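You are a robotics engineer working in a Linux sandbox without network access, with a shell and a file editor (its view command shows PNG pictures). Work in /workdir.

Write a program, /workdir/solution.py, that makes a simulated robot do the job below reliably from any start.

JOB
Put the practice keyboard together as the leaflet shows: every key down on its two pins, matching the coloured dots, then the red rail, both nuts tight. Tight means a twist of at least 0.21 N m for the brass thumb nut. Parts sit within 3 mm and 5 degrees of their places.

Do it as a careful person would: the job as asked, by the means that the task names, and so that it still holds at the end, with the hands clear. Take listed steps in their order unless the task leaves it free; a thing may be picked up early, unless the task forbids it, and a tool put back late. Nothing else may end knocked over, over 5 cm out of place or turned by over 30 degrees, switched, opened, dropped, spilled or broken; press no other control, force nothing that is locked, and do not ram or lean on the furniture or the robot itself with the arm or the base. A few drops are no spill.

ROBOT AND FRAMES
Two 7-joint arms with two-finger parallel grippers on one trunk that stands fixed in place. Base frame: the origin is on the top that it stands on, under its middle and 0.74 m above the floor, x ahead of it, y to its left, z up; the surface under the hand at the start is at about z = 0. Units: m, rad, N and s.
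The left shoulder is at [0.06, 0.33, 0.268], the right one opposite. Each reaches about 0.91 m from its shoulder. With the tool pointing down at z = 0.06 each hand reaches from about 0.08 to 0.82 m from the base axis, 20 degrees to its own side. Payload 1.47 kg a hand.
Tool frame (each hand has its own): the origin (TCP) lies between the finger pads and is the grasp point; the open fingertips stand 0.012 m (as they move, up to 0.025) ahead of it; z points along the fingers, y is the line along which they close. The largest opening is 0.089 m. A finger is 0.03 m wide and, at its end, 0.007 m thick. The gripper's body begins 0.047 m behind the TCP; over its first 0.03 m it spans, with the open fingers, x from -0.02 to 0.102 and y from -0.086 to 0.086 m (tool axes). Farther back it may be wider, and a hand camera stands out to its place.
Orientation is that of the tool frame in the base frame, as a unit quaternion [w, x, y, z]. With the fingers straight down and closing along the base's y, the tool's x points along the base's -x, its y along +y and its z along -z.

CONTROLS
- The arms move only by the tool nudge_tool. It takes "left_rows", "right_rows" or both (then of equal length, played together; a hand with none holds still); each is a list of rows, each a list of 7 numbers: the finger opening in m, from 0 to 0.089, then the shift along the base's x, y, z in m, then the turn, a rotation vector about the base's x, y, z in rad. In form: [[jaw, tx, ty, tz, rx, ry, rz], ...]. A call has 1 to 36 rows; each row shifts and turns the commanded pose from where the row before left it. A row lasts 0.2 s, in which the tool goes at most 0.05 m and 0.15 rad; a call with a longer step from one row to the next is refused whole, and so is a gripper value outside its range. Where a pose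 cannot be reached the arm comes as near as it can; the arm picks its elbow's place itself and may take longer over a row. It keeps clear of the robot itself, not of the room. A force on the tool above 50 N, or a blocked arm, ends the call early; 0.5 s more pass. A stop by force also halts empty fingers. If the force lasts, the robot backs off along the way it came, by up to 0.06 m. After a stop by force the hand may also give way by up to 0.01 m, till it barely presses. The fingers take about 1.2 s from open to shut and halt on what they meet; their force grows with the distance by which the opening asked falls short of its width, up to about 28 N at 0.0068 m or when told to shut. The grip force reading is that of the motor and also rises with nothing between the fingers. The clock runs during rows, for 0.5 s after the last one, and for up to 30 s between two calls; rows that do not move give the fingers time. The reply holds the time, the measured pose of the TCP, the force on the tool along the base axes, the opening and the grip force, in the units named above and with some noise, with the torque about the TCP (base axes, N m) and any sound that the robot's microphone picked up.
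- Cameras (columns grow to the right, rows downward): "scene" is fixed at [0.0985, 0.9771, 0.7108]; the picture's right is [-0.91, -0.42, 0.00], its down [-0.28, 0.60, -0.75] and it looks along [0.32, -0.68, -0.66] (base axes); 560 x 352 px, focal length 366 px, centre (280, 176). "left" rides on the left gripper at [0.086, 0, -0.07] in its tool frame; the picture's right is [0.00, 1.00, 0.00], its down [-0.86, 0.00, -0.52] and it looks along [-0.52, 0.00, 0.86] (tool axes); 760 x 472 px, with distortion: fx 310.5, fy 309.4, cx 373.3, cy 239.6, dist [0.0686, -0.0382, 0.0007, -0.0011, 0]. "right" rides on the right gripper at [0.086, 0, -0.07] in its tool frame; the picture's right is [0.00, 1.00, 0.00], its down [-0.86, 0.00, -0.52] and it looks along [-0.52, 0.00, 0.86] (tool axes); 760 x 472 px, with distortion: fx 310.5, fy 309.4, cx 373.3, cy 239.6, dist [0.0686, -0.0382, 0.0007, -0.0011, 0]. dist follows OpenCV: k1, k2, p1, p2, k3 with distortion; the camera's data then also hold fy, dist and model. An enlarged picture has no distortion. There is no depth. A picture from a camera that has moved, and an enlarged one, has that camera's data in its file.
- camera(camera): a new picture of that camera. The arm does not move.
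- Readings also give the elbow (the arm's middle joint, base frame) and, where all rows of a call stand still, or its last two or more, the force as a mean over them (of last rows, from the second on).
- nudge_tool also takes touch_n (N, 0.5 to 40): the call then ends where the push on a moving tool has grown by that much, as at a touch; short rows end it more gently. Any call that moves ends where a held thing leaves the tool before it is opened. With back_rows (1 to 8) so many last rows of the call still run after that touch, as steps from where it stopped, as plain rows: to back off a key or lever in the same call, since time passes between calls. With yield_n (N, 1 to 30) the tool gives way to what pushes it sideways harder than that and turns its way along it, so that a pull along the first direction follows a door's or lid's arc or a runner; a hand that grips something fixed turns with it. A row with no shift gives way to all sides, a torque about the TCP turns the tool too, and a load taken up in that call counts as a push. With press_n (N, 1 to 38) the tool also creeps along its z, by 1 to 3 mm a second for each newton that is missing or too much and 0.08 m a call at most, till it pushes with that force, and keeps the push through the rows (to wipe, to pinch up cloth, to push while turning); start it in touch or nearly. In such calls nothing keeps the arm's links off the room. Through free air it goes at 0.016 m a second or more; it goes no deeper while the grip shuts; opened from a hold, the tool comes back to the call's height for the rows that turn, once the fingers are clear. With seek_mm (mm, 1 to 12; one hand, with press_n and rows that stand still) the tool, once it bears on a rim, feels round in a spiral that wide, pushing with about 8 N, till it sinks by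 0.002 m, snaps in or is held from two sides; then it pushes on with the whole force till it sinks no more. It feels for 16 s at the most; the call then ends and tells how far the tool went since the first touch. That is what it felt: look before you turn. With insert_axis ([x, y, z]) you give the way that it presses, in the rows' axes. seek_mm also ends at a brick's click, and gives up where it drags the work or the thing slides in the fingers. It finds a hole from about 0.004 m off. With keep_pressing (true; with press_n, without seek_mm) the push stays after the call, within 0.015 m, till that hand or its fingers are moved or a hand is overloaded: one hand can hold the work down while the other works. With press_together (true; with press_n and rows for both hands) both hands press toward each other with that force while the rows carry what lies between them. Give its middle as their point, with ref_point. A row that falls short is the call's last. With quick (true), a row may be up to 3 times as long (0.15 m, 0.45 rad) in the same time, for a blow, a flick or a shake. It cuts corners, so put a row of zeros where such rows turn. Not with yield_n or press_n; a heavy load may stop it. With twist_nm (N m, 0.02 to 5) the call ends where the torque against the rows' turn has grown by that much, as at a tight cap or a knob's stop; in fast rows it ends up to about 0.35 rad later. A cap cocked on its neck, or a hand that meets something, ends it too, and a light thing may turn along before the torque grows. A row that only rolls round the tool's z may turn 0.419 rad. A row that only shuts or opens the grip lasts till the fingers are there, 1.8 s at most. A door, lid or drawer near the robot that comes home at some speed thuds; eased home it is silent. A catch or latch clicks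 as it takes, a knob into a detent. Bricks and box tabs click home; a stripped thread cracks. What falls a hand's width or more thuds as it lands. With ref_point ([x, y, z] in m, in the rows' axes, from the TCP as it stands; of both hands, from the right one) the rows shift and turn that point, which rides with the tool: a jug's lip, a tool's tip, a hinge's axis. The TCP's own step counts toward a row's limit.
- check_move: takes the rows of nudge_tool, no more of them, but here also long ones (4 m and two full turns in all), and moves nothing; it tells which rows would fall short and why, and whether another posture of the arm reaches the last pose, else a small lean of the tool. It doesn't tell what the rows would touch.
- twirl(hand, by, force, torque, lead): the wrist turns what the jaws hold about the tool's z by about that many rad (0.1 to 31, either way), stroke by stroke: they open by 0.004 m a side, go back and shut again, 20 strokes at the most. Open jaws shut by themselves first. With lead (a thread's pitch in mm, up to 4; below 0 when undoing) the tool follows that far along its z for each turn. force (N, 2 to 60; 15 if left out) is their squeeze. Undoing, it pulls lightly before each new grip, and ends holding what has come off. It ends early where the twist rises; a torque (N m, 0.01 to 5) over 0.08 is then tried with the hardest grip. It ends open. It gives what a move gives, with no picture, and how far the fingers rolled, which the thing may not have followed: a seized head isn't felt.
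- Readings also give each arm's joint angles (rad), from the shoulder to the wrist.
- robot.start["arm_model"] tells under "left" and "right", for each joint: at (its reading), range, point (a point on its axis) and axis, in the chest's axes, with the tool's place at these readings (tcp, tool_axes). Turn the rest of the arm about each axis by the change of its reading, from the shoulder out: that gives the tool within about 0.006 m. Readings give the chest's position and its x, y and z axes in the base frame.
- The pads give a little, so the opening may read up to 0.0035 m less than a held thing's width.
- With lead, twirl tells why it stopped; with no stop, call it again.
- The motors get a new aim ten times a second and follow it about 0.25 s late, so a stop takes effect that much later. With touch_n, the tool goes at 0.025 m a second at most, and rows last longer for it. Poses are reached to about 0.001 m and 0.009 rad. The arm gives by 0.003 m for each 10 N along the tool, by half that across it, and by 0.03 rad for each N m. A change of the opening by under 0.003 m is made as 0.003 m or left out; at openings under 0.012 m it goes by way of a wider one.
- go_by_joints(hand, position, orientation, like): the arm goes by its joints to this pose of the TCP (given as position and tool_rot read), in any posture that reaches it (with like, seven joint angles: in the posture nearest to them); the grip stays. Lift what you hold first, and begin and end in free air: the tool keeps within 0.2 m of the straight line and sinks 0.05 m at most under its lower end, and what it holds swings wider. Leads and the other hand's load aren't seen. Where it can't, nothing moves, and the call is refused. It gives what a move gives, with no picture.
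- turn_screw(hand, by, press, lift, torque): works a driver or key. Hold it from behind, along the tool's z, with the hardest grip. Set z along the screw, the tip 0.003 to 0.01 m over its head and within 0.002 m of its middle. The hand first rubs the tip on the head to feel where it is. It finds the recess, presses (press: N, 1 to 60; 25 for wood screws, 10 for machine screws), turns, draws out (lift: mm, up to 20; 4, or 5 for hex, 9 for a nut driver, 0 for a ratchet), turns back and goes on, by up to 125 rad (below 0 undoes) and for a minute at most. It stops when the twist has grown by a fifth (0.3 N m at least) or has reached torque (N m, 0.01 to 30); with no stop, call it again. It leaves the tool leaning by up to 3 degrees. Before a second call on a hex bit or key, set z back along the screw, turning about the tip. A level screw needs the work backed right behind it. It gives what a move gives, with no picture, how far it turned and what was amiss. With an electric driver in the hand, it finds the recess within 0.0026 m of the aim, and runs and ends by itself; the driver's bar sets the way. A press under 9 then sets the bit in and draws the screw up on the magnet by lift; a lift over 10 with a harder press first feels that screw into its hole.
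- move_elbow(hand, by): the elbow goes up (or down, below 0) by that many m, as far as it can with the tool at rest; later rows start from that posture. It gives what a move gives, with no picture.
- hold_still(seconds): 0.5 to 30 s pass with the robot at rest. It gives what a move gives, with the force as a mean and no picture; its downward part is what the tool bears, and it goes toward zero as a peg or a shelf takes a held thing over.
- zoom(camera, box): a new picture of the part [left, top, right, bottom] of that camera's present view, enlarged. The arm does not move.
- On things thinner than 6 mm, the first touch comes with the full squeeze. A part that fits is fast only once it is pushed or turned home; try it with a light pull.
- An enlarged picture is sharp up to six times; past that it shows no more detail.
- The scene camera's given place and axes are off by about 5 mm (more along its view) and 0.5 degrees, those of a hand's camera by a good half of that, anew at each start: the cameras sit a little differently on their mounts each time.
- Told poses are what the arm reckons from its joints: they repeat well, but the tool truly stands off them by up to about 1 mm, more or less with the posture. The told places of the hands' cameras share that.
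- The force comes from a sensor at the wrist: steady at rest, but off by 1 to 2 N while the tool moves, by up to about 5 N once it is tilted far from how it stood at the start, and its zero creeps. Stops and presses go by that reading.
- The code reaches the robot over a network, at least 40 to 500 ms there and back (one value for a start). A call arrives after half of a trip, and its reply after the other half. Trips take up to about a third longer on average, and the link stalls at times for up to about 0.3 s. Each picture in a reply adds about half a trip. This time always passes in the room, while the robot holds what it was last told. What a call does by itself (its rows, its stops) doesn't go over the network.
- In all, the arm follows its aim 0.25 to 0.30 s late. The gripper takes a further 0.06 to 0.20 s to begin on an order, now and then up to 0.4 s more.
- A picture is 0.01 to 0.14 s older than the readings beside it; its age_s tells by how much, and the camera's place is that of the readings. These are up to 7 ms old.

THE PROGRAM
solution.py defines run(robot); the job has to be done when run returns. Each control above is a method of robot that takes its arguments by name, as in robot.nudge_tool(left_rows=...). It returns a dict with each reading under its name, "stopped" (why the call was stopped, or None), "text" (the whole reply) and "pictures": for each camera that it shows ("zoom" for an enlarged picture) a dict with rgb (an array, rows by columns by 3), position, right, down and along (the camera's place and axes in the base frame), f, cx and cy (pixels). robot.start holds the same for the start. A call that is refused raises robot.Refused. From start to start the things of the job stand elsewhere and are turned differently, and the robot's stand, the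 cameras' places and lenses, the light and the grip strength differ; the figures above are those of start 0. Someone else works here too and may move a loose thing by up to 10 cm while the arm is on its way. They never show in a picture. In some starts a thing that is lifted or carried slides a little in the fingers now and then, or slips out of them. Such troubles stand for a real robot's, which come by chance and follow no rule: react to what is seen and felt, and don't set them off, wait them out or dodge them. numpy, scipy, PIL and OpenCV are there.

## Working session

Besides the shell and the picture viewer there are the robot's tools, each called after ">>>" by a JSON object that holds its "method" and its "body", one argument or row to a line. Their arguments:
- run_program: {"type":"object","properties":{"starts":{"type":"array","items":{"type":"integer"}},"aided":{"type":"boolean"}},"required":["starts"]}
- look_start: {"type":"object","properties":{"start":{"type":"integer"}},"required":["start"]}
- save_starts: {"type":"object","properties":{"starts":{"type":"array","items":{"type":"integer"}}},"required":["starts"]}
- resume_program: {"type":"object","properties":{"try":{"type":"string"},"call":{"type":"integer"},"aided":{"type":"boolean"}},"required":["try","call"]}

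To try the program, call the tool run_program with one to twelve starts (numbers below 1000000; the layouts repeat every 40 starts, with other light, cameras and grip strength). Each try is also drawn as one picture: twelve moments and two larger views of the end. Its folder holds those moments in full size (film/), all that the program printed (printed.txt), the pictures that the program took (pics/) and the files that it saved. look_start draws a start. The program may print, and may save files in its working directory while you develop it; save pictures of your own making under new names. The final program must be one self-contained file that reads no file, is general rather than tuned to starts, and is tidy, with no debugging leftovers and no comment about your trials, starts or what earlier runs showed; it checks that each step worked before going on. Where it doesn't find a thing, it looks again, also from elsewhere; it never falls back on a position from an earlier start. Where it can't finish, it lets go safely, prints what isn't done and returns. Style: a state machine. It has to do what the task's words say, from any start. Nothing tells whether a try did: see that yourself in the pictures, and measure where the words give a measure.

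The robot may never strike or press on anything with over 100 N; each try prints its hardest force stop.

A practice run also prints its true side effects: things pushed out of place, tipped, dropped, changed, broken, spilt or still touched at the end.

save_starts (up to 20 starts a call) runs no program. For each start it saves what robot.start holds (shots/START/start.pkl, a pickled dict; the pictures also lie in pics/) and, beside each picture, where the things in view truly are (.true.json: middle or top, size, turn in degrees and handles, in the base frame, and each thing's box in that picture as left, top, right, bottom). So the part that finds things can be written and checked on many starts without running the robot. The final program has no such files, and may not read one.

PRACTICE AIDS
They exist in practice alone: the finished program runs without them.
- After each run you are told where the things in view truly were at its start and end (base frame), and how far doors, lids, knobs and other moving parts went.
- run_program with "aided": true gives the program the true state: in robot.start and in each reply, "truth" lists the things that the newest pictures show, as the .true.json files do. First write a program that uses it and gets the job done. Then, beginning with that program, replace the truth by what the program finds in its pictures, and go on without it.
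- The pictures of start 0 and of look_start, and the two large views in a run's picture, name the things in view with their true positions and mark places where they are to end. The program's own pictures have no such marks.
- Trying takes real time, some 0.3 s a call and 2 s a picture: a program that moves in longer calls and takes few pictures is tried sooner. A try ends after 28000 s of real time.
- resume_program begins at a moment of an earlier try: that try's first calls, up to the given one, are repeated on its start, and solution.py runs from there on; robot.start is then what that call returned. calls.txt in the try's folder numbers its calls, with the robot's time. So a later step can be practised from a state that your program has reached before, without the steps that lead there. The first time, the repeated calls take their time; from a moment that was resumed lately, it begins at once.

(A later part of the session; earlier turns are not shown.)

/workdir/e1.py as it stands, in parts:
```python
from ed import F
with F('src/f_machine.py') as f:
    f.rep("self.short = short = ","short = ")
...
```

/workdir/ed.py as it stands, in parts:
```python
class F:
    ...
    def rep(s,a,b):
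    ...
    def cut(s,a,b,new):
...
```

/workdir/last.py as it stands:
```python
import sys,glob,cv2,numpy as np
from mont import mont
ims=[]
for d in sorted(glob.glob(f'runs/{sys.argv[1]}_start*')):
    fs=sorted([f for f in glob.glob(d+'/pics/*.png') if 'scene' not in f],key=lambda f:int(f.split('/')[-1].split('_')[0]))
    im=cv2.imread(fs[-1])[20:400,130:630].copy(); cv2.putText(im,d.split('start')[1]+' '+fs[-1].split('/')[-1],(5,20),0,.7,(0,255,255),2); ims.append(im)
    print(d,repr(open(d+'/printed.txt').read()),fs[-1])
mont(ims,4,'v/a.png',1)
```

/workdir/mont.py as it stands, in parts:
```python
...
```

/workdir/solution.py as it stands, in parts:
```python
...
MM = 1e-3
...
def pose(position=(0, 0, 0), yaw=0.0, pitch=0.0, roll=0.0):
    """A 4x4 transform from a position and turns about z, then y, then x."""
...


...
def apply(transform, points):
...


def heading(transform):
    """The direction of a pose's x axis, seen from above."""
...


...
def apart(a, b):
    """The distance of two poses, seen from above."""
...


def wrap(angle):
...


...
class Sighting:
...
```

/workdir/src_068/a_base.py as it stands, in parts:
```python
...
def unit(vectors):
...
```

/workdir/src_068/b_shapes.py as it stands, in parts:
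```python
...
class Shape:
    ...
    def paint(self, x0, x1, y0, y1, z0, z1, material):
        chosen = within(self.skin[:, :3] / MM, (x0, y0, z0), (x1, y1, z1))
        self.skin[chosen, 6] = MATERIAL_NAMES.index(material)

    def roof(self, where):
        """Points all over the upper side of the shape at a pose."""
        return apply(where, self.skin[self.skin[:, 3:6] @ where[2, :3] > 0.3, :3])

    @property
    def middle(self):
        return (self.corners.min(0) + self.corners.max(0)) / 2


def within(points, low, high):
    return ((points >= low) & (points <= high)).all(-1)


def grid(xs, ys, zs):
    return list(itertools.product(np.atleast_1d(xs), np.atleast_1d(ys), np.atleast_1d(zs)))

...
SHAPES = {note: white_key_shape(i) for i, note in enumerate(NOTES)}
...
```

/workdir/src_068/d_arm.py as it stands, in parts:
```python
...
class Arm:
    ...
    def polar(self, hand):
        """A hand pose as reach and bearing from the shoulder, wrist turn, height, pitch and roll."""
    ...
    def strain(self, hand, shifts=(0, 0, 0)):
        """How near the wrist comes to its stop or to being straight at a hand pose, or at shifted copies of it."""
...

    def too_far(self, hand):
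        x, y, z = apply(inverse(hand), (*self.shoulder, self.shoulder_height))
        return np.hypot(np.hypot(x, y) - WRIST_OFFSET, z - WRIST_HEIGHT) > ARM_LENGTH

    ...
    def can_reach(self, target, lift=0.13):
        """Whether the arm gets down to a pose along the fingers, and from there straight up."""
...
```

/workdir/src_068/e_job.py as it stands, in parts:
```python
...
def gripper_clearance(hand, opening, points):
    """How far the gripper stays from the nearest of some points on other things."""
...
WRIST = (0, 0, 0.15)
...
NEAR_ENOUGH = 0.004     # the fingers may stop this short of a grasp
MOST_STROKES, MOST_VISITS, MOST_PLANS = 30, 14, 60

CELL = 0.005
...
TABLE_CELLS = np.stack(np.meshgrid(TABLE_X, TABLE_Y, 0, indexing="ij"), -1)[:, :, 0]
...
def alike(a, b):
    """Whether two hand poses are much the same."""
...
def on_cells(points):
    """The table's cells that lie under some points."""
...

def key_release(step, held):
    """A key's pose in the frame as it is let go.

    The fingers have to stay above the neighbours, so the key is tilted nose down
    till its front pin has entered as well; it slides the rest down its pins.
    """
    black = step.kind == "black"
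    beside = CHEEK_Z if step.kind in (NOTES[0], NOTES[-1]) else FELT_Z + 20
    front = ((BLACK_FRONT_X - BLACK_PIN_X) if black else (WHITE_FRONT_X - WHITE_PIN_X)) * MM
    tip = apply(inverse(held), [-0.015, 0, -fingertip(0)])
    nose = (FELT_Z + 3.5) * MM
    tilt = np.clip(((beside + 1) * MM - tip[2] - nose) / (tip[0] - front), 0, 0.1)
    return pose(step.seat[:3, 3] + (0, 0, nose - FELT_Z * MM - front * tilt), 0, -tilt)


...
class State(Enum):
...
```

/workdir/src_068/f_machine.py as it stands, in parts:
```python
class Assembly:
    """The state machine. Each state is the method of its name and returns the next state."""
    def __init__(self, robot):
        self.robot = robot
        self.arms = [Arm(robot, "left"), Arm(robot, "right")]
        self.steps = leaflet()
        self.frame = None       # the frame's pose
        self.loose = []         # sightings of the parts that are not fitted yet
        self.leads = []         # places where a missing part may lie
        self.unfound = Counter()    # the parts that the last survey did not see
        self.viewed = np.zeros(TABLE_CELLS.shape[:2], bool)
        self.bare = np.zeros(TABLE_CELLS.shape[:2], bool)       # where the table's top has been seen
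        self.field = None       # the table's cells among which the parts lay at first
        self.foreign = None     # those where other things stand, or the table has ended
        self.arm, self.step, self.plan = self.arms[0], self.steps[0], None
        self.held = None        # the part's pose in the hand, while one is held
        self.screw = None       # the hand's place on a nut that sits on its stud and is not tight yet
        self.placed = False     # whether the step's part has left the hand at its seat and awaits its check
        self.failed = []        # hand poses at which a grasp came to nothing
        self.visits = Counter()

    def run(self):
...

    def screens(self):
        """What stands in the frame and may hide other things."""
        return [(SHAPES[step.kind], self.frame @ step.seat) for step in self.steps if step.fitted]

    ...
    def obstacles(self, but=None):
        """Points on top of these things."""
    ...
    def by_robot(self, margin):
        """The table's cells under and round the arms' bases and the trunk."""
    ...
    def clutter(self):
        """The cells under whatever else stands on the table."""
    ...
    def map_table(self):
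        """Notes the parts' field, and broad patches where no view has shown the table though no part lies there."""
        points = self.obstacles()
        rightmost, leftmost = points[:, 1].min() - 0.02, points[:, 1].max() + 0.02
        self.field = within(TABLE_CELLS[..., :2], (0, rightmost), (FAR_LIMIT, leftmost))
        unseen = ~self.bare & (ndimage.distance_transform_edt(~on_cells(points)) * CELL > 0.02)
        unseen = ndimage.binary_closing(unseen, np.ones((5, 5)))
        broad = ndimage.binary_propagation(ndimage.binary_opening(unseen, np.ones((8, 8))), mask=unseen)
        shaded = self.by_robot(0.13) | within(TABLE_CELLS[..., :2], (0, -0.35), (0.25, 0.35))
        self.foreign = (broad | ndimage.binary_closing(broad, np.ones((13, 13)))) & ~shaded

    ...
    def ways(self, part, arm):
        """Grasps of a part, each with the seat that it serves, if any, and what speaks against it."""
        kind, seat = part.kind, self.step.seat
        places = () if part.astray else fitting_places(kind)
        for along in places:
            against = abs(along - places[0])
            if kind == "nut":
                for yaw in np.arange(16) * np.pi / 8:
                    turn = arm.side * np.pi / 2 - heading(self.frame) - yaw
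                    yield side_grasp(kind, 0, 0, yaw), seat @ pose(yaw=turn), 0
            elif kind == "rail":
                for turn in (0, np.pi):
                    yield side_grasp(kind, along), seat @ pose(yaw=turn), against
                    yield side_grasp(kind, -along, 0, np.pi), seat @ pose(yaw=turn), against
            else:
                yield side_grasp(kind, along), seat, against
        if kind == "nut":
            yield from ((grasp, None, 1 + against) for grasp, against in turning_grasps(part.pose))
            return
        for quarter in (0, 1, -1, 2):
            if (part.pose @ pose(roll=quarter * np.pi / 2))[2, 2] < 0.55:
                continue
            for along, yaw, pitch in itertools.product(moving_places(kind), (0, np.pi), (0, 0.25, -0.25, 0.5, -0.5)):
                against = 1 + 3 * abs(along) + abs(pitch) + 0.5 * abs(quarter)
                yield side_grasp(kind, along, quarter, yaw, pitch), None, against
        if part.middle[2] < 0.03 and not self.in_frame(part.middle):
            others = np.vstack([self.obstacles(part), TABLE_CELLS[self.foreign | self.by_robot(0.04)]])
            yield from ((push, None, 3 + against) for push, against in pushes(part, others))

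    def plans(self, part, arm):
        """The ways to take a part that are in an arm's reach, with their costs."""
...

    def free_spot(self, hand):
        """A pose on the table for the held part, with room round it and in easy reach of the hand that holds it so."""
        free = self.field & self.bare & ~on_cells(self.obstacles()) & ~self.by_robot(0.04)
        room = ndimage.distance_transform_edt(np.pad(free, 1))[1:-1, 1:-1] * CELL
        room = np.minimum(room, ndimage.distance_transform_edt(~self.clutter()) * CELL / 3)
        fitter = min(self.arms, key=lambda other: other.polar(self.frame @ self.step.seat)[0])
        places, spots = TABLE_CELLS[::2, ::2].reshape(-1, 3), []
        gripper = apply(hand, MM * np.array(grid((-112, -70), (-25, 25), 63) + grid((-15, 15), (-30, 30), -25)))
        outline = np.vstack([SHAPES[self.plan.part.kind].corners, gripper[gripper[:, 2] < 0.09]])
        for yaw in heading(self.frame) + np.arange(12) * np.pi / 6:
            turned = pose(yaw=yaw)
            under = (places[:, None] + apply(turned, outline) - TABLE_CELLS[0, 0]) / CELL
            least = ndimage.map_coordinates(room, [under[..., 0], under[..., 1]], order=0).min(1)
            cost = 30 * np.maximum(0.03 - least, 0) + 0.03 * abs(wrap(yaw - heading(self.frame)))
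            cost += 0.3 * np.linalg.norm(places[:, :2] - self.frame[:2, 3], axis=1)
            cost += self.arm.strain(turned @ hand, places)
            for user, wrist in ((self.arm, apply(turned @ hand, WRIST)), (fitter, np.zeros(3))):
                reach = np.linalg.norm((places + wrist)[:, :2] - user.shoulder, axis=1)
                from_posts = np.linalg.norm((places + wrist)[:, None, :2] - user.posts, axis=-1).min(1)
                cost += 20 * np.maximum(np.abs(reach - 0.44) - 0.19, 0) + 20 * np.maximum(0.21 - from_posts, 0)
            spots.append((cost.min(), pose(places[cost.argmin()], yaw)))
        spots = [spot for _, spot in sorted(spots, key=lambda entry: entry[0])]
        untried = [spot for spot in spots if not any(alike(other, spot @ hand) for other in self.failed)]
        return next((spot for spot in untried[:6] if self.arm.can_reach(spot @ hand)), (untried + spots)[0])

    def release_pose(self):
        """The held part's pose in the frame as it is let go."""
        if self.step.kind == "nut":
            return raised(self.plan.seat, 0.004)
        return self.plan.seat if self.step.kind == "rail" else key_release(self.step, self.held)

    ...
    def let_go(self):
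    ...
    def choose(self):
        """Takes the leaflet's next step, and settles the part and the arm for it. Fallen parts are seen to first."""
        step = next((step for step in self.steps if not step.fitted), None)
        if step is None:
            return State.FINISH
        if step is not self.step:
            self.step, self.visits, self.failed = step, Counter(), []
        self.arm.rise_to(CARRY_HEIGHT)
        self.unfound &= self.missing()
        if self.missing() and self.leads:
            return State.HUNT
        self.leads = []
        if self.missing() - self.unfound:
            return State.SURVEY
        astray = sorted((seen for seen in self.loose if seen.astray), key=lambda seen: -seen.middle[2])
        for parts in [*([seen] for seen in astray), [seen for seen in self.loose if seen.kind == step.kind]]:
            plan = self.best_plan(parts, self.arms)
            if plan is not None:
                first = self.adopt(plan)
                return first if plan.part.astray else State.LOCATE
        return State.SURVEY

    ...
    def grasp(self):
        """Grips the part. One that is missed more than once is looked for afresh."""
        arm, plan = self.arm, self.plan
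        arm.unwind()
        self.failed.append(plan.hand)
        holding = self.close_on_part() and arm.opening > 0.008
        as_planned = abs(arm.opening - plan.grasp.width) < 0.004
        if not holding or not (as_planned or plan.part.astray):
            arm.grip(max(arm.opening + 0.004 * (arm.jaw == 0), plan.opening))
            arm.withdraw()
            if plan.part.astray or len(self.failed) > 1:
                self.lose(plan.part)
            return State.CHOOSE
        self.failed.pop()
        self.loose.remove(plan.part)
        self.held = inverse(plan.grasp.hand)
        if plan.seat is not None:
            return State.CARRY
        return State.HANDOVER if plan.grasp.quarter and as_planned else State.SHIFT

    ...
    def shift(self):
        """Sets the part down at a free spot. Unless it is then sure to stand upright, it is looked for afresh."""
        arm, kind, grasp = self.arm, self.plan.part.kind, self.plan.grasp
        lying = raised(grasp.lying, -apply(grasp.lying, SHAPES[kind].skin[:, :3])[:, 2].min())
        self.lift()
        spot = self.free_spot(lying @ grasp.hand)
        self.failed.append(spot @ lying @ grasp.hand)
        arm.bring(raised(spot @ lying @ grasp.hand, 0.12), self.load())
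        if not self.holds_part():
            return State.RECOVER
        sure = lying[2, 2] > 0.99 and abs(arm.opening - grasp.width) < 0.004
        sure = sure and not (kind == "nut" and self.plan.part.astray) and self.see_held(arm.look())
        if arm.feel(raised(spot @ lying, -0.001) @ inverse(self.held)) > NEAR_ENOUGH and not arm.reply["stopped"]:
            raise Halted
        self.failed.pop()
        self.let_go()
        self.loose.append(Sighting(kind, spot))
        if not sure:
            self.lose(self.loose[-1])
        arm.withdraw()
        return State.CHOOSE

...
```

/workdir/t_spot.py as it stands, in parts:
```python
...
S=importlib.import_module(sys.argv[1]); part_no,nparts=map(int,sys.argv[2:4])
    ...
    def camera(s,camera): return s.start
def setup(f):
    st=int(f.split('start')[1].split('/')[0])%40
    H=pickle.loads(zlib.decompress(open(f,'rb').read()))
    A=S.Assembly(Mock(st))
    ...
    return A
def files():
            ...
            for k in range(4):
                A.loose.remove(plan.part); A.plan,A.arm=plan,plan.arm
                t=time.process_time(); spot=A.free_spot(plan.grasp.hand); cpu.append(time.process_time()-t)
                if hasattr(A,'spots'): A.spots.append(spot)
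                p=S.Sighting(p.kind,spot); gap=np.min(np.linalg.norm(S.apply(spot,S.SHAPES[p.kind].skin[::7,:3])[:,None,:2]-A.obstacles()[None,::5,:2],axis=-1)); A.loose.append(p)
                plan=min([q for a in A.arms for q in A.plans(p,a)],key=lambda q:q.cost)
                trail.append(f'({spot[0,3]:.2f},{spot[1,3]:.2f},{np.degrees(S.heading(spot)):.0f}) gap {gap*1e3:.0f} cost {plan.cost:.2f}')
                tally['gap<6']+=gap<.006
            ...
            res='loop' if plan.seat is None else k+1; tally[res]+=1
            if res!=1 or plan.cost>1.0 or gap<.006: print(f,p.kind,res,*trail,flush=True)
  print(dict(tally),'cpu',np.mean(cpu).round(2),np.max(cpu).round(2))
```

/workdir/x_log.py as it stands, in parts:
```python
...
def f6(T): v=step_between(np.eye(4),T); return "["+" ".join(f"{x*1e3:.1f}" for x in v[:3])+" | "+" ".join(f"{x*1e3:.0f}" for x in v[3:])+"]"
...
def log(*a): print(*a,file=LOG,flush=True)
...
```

```bash
cd /workdir && python3 - <<'E'
from ed import F
with F('src/f_machine.py') as f:
    f.rep('''        self.failed = []        # hand poses at which a grasp came to nothing
''','''        self.failed = []        # hand poses at which a grasp came to nothing
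        self.spots = []         # where parts have been set down during this step
''')
    f.rep('''self.step, self.visits, self.failed = step, Counter(), []''','''self.step, self.visits, self.failed, self.spots = step, Counter(), [], []''')
    f.rep('''        unseen = ~self.bare & (ndimage.distance_transform_edt(~on_cells(points)) * CELL > 0.02)
        unseen = ndimage.binary_closing(unseen, np.ones((5, 5)))
''','''        self.bare |= room_in(~on_cells(points)) <= 0.02
        unseen = ndimage.binary_closing(~self.bare, np.ones((5, 5)))
''')
    f.rep('''# where the table's top has been seen''','''# where the table's top is known to be''')
    f.rep('''        kind, seat = part.kind, self.step.seat
        places = ()''','''        kind, seat = part.kind, self.next_seat(part.kind)
        places = ()''')
    f.rep('''    def screens(self):''','''    def next_seat(self, kind):
        return next(step.seat for step in self.steps if step.kind == kind and not step.fitted)

    def screens(self):''')
    f.cut('''    def free_spot(self, hand):''','''    def release_pose(self):''','''    def open_spots(self, hand):
        """Poses on the table for the held part, with room round it and in easy reach of the hand that holds it so.

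        Each comes with its cost.
        """
        kind = self.plan.part.kind
        free = self.field & self.bare & ~on_cells(self.obstacles()) & ~self.by_robot(0.04)
        room = np.minimum(room_in(np.pad(free, 1))[1:-1, 1:-1], room_in(~self.clutter()) / 3)
        fitter = min(self.arms, key=lambda other: other.polar(self.frame @ self.next_seat(kind))[0])
        gripper = apply(hand, MM * np.array(grid((-112, -70), (-25, 25), 63) + grid((-15, 15), (-18, 18), -25)))
        outline = np.vstack([SHAPES[kind].footprint, gripper[gripper[:, 2] < 0.09]])
        places = TABLE_CELLS[self.field & (room > 0)]
        for yaw in heading(self.frame) + np.arange(12) * np.pi / 6:
            turned = pose(yaw=yaw)
            under = (places[:, None] + apply(turned, outline) - TABLE_CELLS[0, 0]) / CELL
            least = ndimage.map_coordinates(room, [under[..., 0], under[..., 1]], order=1).min(1)
            cost = 30 * np.maximum(0.03 - least, 0) + 600 * np.maximum(0.009 - least, 0)
            cost += 0.03 * abs(wrap(yaw - heading(self.frame))) + self.arm.strain(turned @ hand, places)
            cost += 0.3 * np.linalg.norm(places[:, :2] - self.frame[:2, 3], axis=1)
            cost += 20 * self.arm.overreach(places + apply(turned @ hand, WRIST))
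            cost += np.minimum(10 * fitter.overreach(places), 0.5)
            for spot in self.spots:
                cost += 0.5 * (np.linalg.norm(places - spot[:3, 3], axis=1) < 0.04)
            for _ in range(5):
                place = places[cost.argmin()]
                yield cost.min(), pose(place, yaw)
                cost[np.linalg.norm(places - place, axis=1) < 0.04] = np.inf

    def free_spot(self, hand):
        """The best of these spots: the fingers have room to let the part go, and to take it again for its seat."""
        points, ranked = self.obstacles(), []
        for cost, spot in sorted(self.open_spots(hand), key=lambda entry: entry[0])[:MOST_SPOTS]:
            room = gripper_clearance(spot @ hand, self.arm.opening + 0.008, points)
            cost += 300 * np.clip(0.005 - room, 0, 0.015) + 5 * any(alike(other, spot @ hand) for other in self.failed)
            onward = [self.plans(Sighting(self.plan.part.kind, spot), arm) for arm in self.arms]
            fitting = [plan for plans in onward for plan in itertools.takewhile(lambda p: p.seat is not None, plans)]
            ranked.append((cost + 1.5 * min([1.5, *(plan.cost for plan in fitting)]), spot))
        spots = [spot for _, spot in sorted(ranked, key=lambda entry: entry[0])]
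        return next((spot for spot in spots[:6] if self.arm.can_reach(spot @ hand)), spots[0])

''')
    f.rep('''        self.failed.pop()
        self.let_go()
        self.loose.append(Sighting(kind, spot))''','''        self.failed.pop()
        self.let_go()
        self.spots.append(spot)
        self.loose.append(Sighting(kind, spot))''')
with F('src/e_job.py') as f:
    f.rep('MOST_STROKES, MOST_VISITS, MOST_PLANS = 30, 14, 60','MOST_STROKES, MOST_VISITS, MOST_PLANS, MOST_SPOTS = 30, 14, 60, 24')
    f.rep('''def key_release(step, held):''','''def room_in(cells):
    """How far each of the table's cells lies from the nearest one outside a region."""
    return ndimage.distance_transform_edt(cells) * CELL


def key_release(step, held):''')
with F('src/d_arm.py') as f:
    f.rep('''    def too_far(self, hand):''','''    def overreach(self, wrists):
        """By how much some places of the wrist lie too near or too far for comfort, or too near the posts."""
        reach = np.linalg.norm(wrists[:, :2] - self.shoulder, axis=1)
        from_posts = np.linalg.norm(wrists[:, None, :2] - self.posts, axis=-1).min(1)
        return np.maximum(np.abs(reach - 0.44) - 0.19, 0) + np.maximum(0.21 - from_posts, 0)

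    def too_far(self, hand):''')
with F('src/b_shapes.py') as f:
    f.rep('''    @property
    def middle(self):
        return (self.corners''','''    @property
    def footprint(self):
        """Points along both sides of the shape as seen from above, about a centimetre apart."""
        slices = np.floor(self.skin[:, 0] / 0.01)
        pieces = [self.skin[slices == each, :3] for each in np.unique(slices)]
        sides = [piece[pick(piece[:, 1])] for piece in pieces for pick in (np.argmin, np.argmax)]
        return np.vstack([sides, self.corners[np.abs(self.corners[:, 0] - self.middle[0]).argsort()[-8:]]])

    @property
    def middle(self):
        return (self.corners''')
E
cat ed.py dev.py; sed -i 's/    for s,x in zip(A.steps,H\[.fit.\]): s.fitted=x/&\n    if hasattr(A,"spots"): A.bare=A.bare|(S.room_in(~S.on_cells(first_points(f)))<=.02)/' t_spot.py
python3 - <<'E'
s=open('/workdir/t_spot.py').read()
s=s.replace("def setup(f):","""def first_points(f):
    import os
    g=sorted(glob.glob(os.path.dirname(f)+'/state*.z'),key=lambda f:int(f.split('state')[1][:-2]))[0]
    H=pickle.loads(zlib.decompress(open(g,'rb').read()))
    return np.vstack([S.SHAPES['frame'].roof(H['frame'])]+[S.SHAPES[x[0]].roof(x[1]) for x in H['loose']])
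def setup(f):""")
s=s.replace("A.plan,A.arm=plan,plan.arm\n","A.plan,A.arm=plan,plan.arm; A.arm.reply=dict(A.arm.reply,**{A.arm.name+'_gripper_width':plan.grasp.width})\n")
s=s.replace("p=S.Sighting(p.kind,spot);","clear=S.gripper_clearance(spot@plan.grasp.hand,plan.grasp.width+.006,A.obstacles()); over=plan.arm.overreach(S.apply(spot@plan.grasp.hand,S.WRIST)[None])[0] if hasattr(A,'spots') else 0; tally['clear<3']+=clear<.003; tally['over>2']+=over>.02; p=S.Sighting(p.kind,spot);")
s=s.replace("gap {gap*1e3:.0f} cost","gap {gap*1e3:.0f} clear {clear*1e3:.0f} over {over*1e3:.0f} cost").replace("or gap<.006:","or gap<.006 or clear<.003 or over>.02:").replace("::7,:3])[:,None,:2]-A.obstacles()[None,::5,:2]","::11,:3])[:,None,:2]-A.obstacles()[None,::7,:2]")
open('/workdir/t_spot.py','w').write(s)
E
python3 dev.py && cp solution.py cand.py && cp final_070.py solution.py
(OMP_NUM_THREADS=1 timeout 570 python3 t_spot.py cand 0 2 > v/s0.txt 2>&1 &  OMP_NUM_THREADS=1 timeout 570 python3 t_spot.py cand 1 2 > v/s1.txt 2>&1; wait); cat v/s0.txt v/s1.txt | cut -c1-260
```

```text
class F:
    def __init__(s,p): s.p='/workdir/'+p; s.s=open(s.p).read()
    def __enter__(s): return s
    def __exit__(s,t,*a):
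        if t is None: open(s.p,'w').write(s.s)
    def rep(s,a,b):
        assert s.s.count(a)==1,(s.s.count(a),a); s.s=s.s.replace(a,b)
    def cut(s,a,b,new):
        assert s.s.count(a)==1,(s.s.count(a),a)
        i=s.s.index(a); j=s.s.index(b,i) if b else len(s.s); s.s=s.s[:i]+new+s.s[j:]
import glob,sys,json,pickle,types,numpy as np,cv2
def build(extra=''):
    s=''.join(open(f).read() for f in sorted(glob.glob('/workdir/src/[a-y]_*.py')))
    if extra:
        for a in("short = (apply(inverse(self.frame)","off = apply(inverse(seat)"):
            assert s.count(a)==1,a; s=s.replace(a,'self.'+a.split()[0]+' = '+a)
    return s+extra
S=types.ModuleType('S'); sys.modules['S']=S; exec(compile(build(),'sol','exec'),S.__dict__)
def loadpic(f):
    if f.endswith('.pkl'): return pickle.load(open(f,'rb'))
    p=json.load(open(f[:-4]+'.json')); p['rgb']=cv2.imread(f)[...,::-1].copy(); return p
def view(f,opening=.0888,mount=np.zeros(6),wb=True):
    g=S.white_balance(loadpic(f.rsplit('/',1)[0]+'/000_'+f.split('_')[-1])) if wb else np.ones(3,np.float32)
    p=loadpic(f); T=np.eye(4); T[:3,:3]=S.Rotation.from_matrix(np.array([p['right'],p['down'],p['along']]).T).as_matrix(); T[:3,3]=p['position']
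    COH=S.pose((-0.086,0,0.07),pitch=-0.545)@np.array([[0,1,0,0],[1,0,0,0],[0,0,-1,0],[0,0,0,1]],float)
    return S.View(p,T@S.inverse(COH),opening,np.array(mount,float),g)
def f6(T): v=S.step_between(np.eye(4),T); return "["+" ".join(f"{x*1e3:.2f}" for x in v[:3])+" | "+" ".join(f"{x*1e3:.1f}" for x in v[3:])+"]"
def pics(run): return sorted(glob.glob(f'/workdir/runs/{run}/pics/*.png'),key=lambda f:(int(f.split('/')[-1].split('_')[0]),f))
def draw(view,items,scale=2,mask=False):
    im=cv2.resize(np.clip(view.rgb,0,255).astype(np.uint8)[...,::-1],None,fx=scale,fy=scale,interpolation=cv2.INTER_CUBIC)
    if mask:
        m=cv2.resize(view.clear.astype(np.uint8),None,fx=scale,fy=scale,interpolation=cv2.INTER_NEAREST)==0; im[m]=im[m]//2+np.array([0,0,90],np.uint8)
    for kind,P in items:
        rim,at,*_=S.edge_candidates(view,S.SHAPES[kind],S.inverse(view.camera)@P,.001,[])
        for u,v in at: cv2.circle(im,(int(((u+.5)*scale-.5)*16),int(((v+.5)*scale-.5)*16)),16,(255,0,255),-1,cv2.LINE_AA,4)
    return im
if __name__=='__main__':
    open('/workdir/solution.py','w').write(build(open(sys.argv[1]).read() if len(sys.argv)>1 else ''))
{'clear<3': 0, 'over>2': np.int64(0), 'gap<6': np.int64(0), 1: 120} cpu 1.37 2.11
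{'clear<3': 0, 'over>2': np.int64(0), 'gap<6': np.int64(0), 1: 116} cpu 1.38 2.03
```

```bash
cd /workdir && python3 - <<'E'
from ed import F
with F('src/b_shapes.py') as f:
    f.cut('''    @property
    def footprint(self):''','''    @property
    def middle(self):''','''    def footprint(self, where):
        """Points round the shape at a pose as seen from above: the corners of slices across x."""
        points = apply(where, self.skin[:, :3])
        slices = np.floor(points[:, 0] / 0.02)
        pieces = [points[slices == each] for each in np.unique(slices)]
        return np.vstack([piece[np.argmax(grid((-1, 1), (-1, 1), 0) @ piece.T, axis=1)] for piece in pieces])

''')
with F('src/f_machine.py') as f:
    f.rep('''    def open_spots(self, hand):
        """Poses on the table for the held part, with room round it and in easy reach of the hand that holds it so.

        Each comes with its cost.
        """
        kind = self.plan.part.kind
''','''    def open_spots(self, lying):
        """Places on the table, with their costs, where the held part would lie clear of the rest and in easy reach."""
        kind, hand = self.plan.part.kind, lying @ self.plan.grasp.hand
''')
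    f.rep('SHAPES[kind].footprint,','SHAPES[kind].footprint(lying),')
    f.rep('''    def free_spot(self, hand):''','''    def free_spot(self, lying):''')
    f.rep('''        points, ranked = self.obstacles(), []
        for cost, spot in sorted(self.open_spots(hand),''','''        hand, points, ranked = lying @ self.plan.grasp.hand, self.obstacles(), []
        for cost, spot in sorted(self.open_spots(lying),''')
    f.rep('spot = self.free_spot(lying @ grasp.hand)','spot = self.free_spot(lying)')
E
grep -n "def grid" -A6 src/a_base.py; python3 dev.py && cp solution.py cand.py && cp final_070.py solution.py
cat > t_moved.py <<'E'
"""a part is shoved up to 10 cm: does the planner get it to its seat?"""
from t_spot import *
from scipy.spatial import cKDTree
tally=Counter(); t0=time.time()
for n,fs in enumerate(files()):
  if n%nparts!=part_no: continue
  rng=np.random.default_rng(n+int(sys.argv[4]))
  for f in [fs[i] for i in sorted(rng.choice(14,4,replace=False))]:
    for rep in range(2):
        A=setup(f); A.step=next((s for s in A.steps if not s.fitted),None)
        ps=[p for p in A.loose if A.step and p.kind==A.step.kind and not p.astray]
        if not ps: continue
        p=ps[rng.integers(len(ps))]; tree=cKDTree(np.vstack([A.obstacles(p),S.TABLE_CELLS[A.by_robot(0)|A.clutter()]])[:,:2]); sk=S.SHAPES[p.kind].skin[::5,:3]
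        for _ in range(400):
            a=rng.uniform(0,6.3); P=S.pose(rng.uniform(.02,.1)*np.array([np.cos(a),np.sin(a),0]))@p.pose@S.pose(yaw=rng.normal(0,.08))
            g=tree.query(S.apply(P,sk)[:,:2])[0].min()
            if .0025<g<.008: break
        else: continue
        p.pose=P; trail=[f'({P[0,3]:.2f},{P[1,3]:.2f})']; bad=False
        for k in range(5):
            plans=[q for a in A.arms for q in A.plans(p,a)]
            if not plans: res='noplan'; break
            plan=min(plans,key=lambda q:q.cost); room=S.gripper_clearance(plan.hand,plan.opening,A.obstacles(p))
            trail.append(f"{'seat' if plan.seat is not None else 'shift' if plan.grasp.width else 'push'} {plan.arm.name[0]} cost {plan.cost:.2f} room {room*1e3:.1f}"); bad|=room<.0005
            if plan.seat is not None: res=k; break
            res='loop'
            if not plan.grasp.width: p.pose=S.pose(plan.grasp.stroke-.01*S.unit(plan.grasp.stroke))@p.pose; tally['push']+=1; continue
            A.loose.remove(p); A.plan,A.arm=plan,plan.arm; A.arm.reply=dict(A.arm.reply,**{A.arm.name+'_gripper_width':plan.grasp.width})
            if plan.grasp.quarter: trail.append('quarter'); bad=True
            spot=A.free_spot(np.eye(4)); A.spots.append(spot); p=S.Sighting(p.kind,spot); A.loose.append(p)
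            trail.append(f'({spot[0,3]:.2f},{spot[1,3]:.2f},{np.degrees(S.heading(spot)):.0f})')
        tally[res]+=1; tally['bad']+=int(bad)
        if bad or res not in(0,1): print(f,p.kind,res,*trail,flush=True)
print(dict(tally),time.time()-t0)
E
(OMP_NUM_THREADS=1 timeout 570 python3 t_moved.py cand 0 2 0 > v/s0.txt 2>&1 &  OMP_NUM_THREADS=1 timeout 570 python3 t_moved.py cand 1 2 0 > v/s1.txt 2>&1; wait); cat v/s0.txt v/s1.txt | cut -c1-260
```

```text
runs/064_start174/state257.z black 2 (0.41,-0.13) push r cost 3.49 room 8.2 shift r cost 1.81 room 8.5 (0.34,-0.18,5) seat r cost 0.60 room 6.4
runs/064_start178/state300.z black 1 (0.42,0.16) shift l cost 6.02 room -2.7 (0.31,0.02,16) seat r cost 0.53 room 9.6
runs/069_start188/state118.z E 1 (0.40,-0.23) shift r cost 2.69 room 0.5 (0.24,-0.03,-92) seat l cost 0.61 room 19.0
runs/054_start152/state254.z black 1 (0.32,0.28) shift l cost 4.18 room -0.4 (0.21,0.53,93) seat l cost 0.42 room 12.8
runs/062_start158/state109.z D 1 (0.37,0.39) shift l cost 3.26 room 0.4 (0.34,0.46,1) seat l cost 0.46 room 28.0
{0: 89, 'bad': 4, 1: 54, 'push': 1, 2: 1} 424.16484332084656
runs/062_start125/state268.z black 2 (0.41,0.02) push l cost 6.78 room 5.9 shift l cost 1.65 room 12.1 (0.25,0.02,-148) seat r cost 0.40 room 25.5
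runs/064_start173/state283.z black 2 (0.36,-0.14) push r cost 3.49 room 7.4 shift r cost 1.77 room 6.9 (0.30,-0.18,4) seat r cost 0.57 room 5.9
runs/064_start175/state271.z black 2 (0.41,0.01) push l cost 3.79 room 8.9 shift l cost 1.91 room 10.3 (0.29,-0.03,-31) seat l cost 0.53 room 19.2
runs/064_start175/state293.z black 1 (0.44,0.01) shift l cost 3.50 room 0.4 (0.35,-0.01,-1) seat l cost 0.55 room 7.0
{1: 54, 'bad': 1, 0: 95, 'push': 3, 2: 3} 467.20155572891235
```

```bash
cd /workdir && python3 last.py 071 >/dev/null; python3 - <<'E'
import cv2
im=cv2.imread('/workdir/v/a.png'); cv2.imwrite('/workdir/v/a.png',cv2.resize(im,None,fx=.7,fy=.7,interpolation=cv2.INTER_AREA))
E
cp -r src src_072
cat x_log.py > x_shift.py; cat >> x_shift.py <<'E'

_ways=Assembly.ways
def ways(self,part,arm):
    for w in _ways(self,part,arm):
        if w[1] is None or self.spots: yield w
Assembly.ways=ways
_leaflet=leaflet
_choose=Assembly.choose
def choose(self):
    if sum(s.fitted for s in self.steps)>=3: return State.FINISH
    return _choose(self)
Assembly.choose=choose
_fs=Assembly.free_spot
def free_spot(self,lying):
    t=time.process_time(); s=_fs(self,lying); log('    spot',f6(s),f'{time.process_time()-t:.1f}s'); return s
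Assembly.free_spot=free_spot
import builtins
def print(*a,**k):
    if not str(a[0]).startswith('Not done'): builtins.print(*a,**k)
E
python3 dev.py x_shift.py; cat summ.py
```

```text
import sys,re,glob
def summ(run,most=14):
    L=open(f'runs/{run}/log.txt').read().split('\n'); st=''; out=[]; last=None
    for n,l in enumerate(L):
        if l and l[0]!=' ': st=' '.join(l.split(' elbow')[0].split()[:1]+l.split(' elbow')[0].split()[5:])
        if l.startswith('      !') and 'move_elbow' in l: continue
        if l.startswith('      !') and 'as much as was asked' in l: continue
        if l.startswith('      !') and 'spin' in st and ('twist' in l or 'torque' in l): continue
        if l.startswith(('      !','      ?')) or ('short' in l and 'CARRY' in l) or (l.startswith('    off') and 'CHOOSE' not in l):
            t=re.sub(r'nudge_tool |hand out of reach, approached as far as the arm can: row \d+ |\(1 is at the shoulder\)|stopped in ','',l.strip())
            if 'short' in l and 'CARRY' in l: t=t[t.index('held'):]
            key=(st.split()[0],re.sub(r'[-\d. ]+','',t)[:50])
            if key!=last and key not in [o[0] for o in out[-3:]] or 'left the' in t: out.append((key,f'{n+1} {st}: {t[:190]}'))
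            last=key
    print('==',run)
    for k,o in out[:most]: print('  ',o)
for r in sys.argv[1:]:
    for d in sorted(glob.glob(f'runs/{r}*')): summ(d[5:])
```

View /workdir/v/a.png

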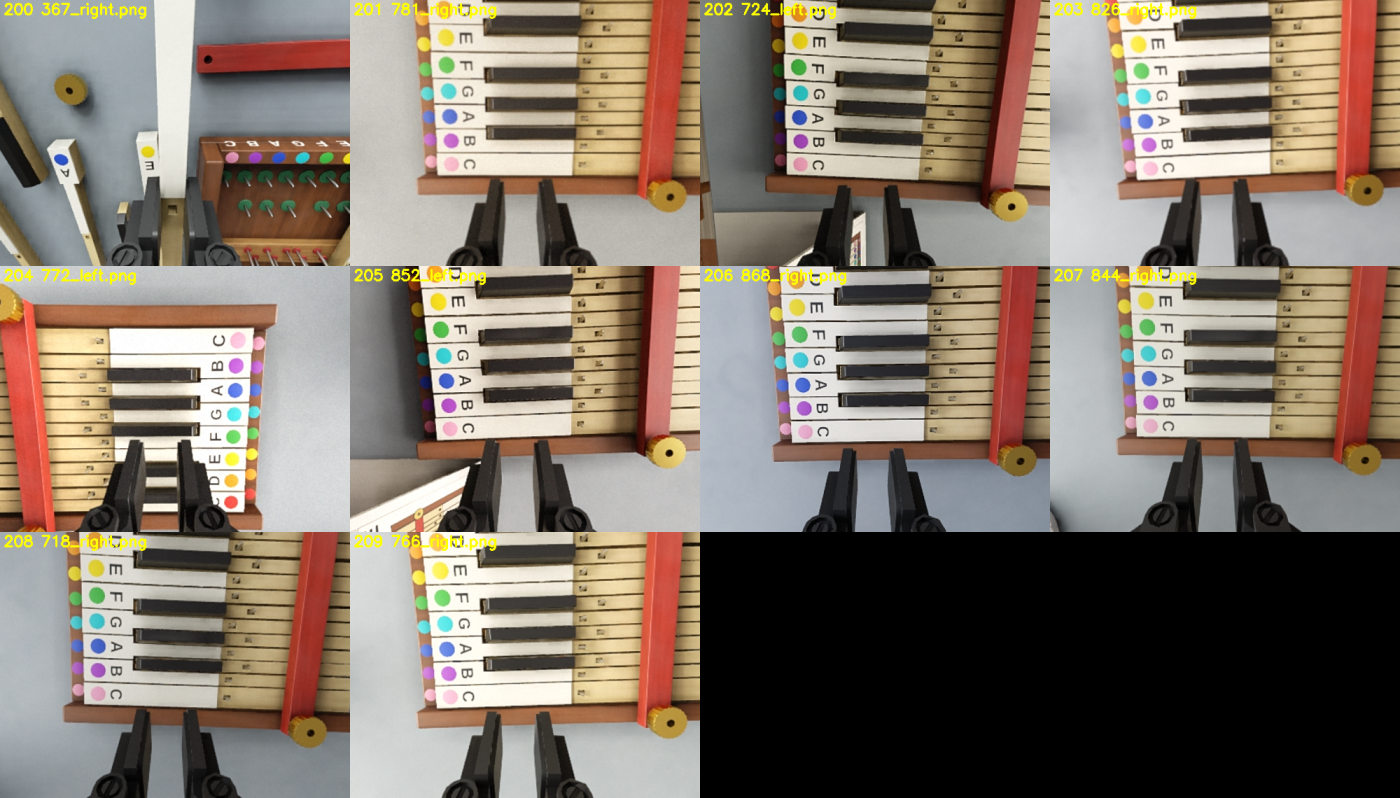

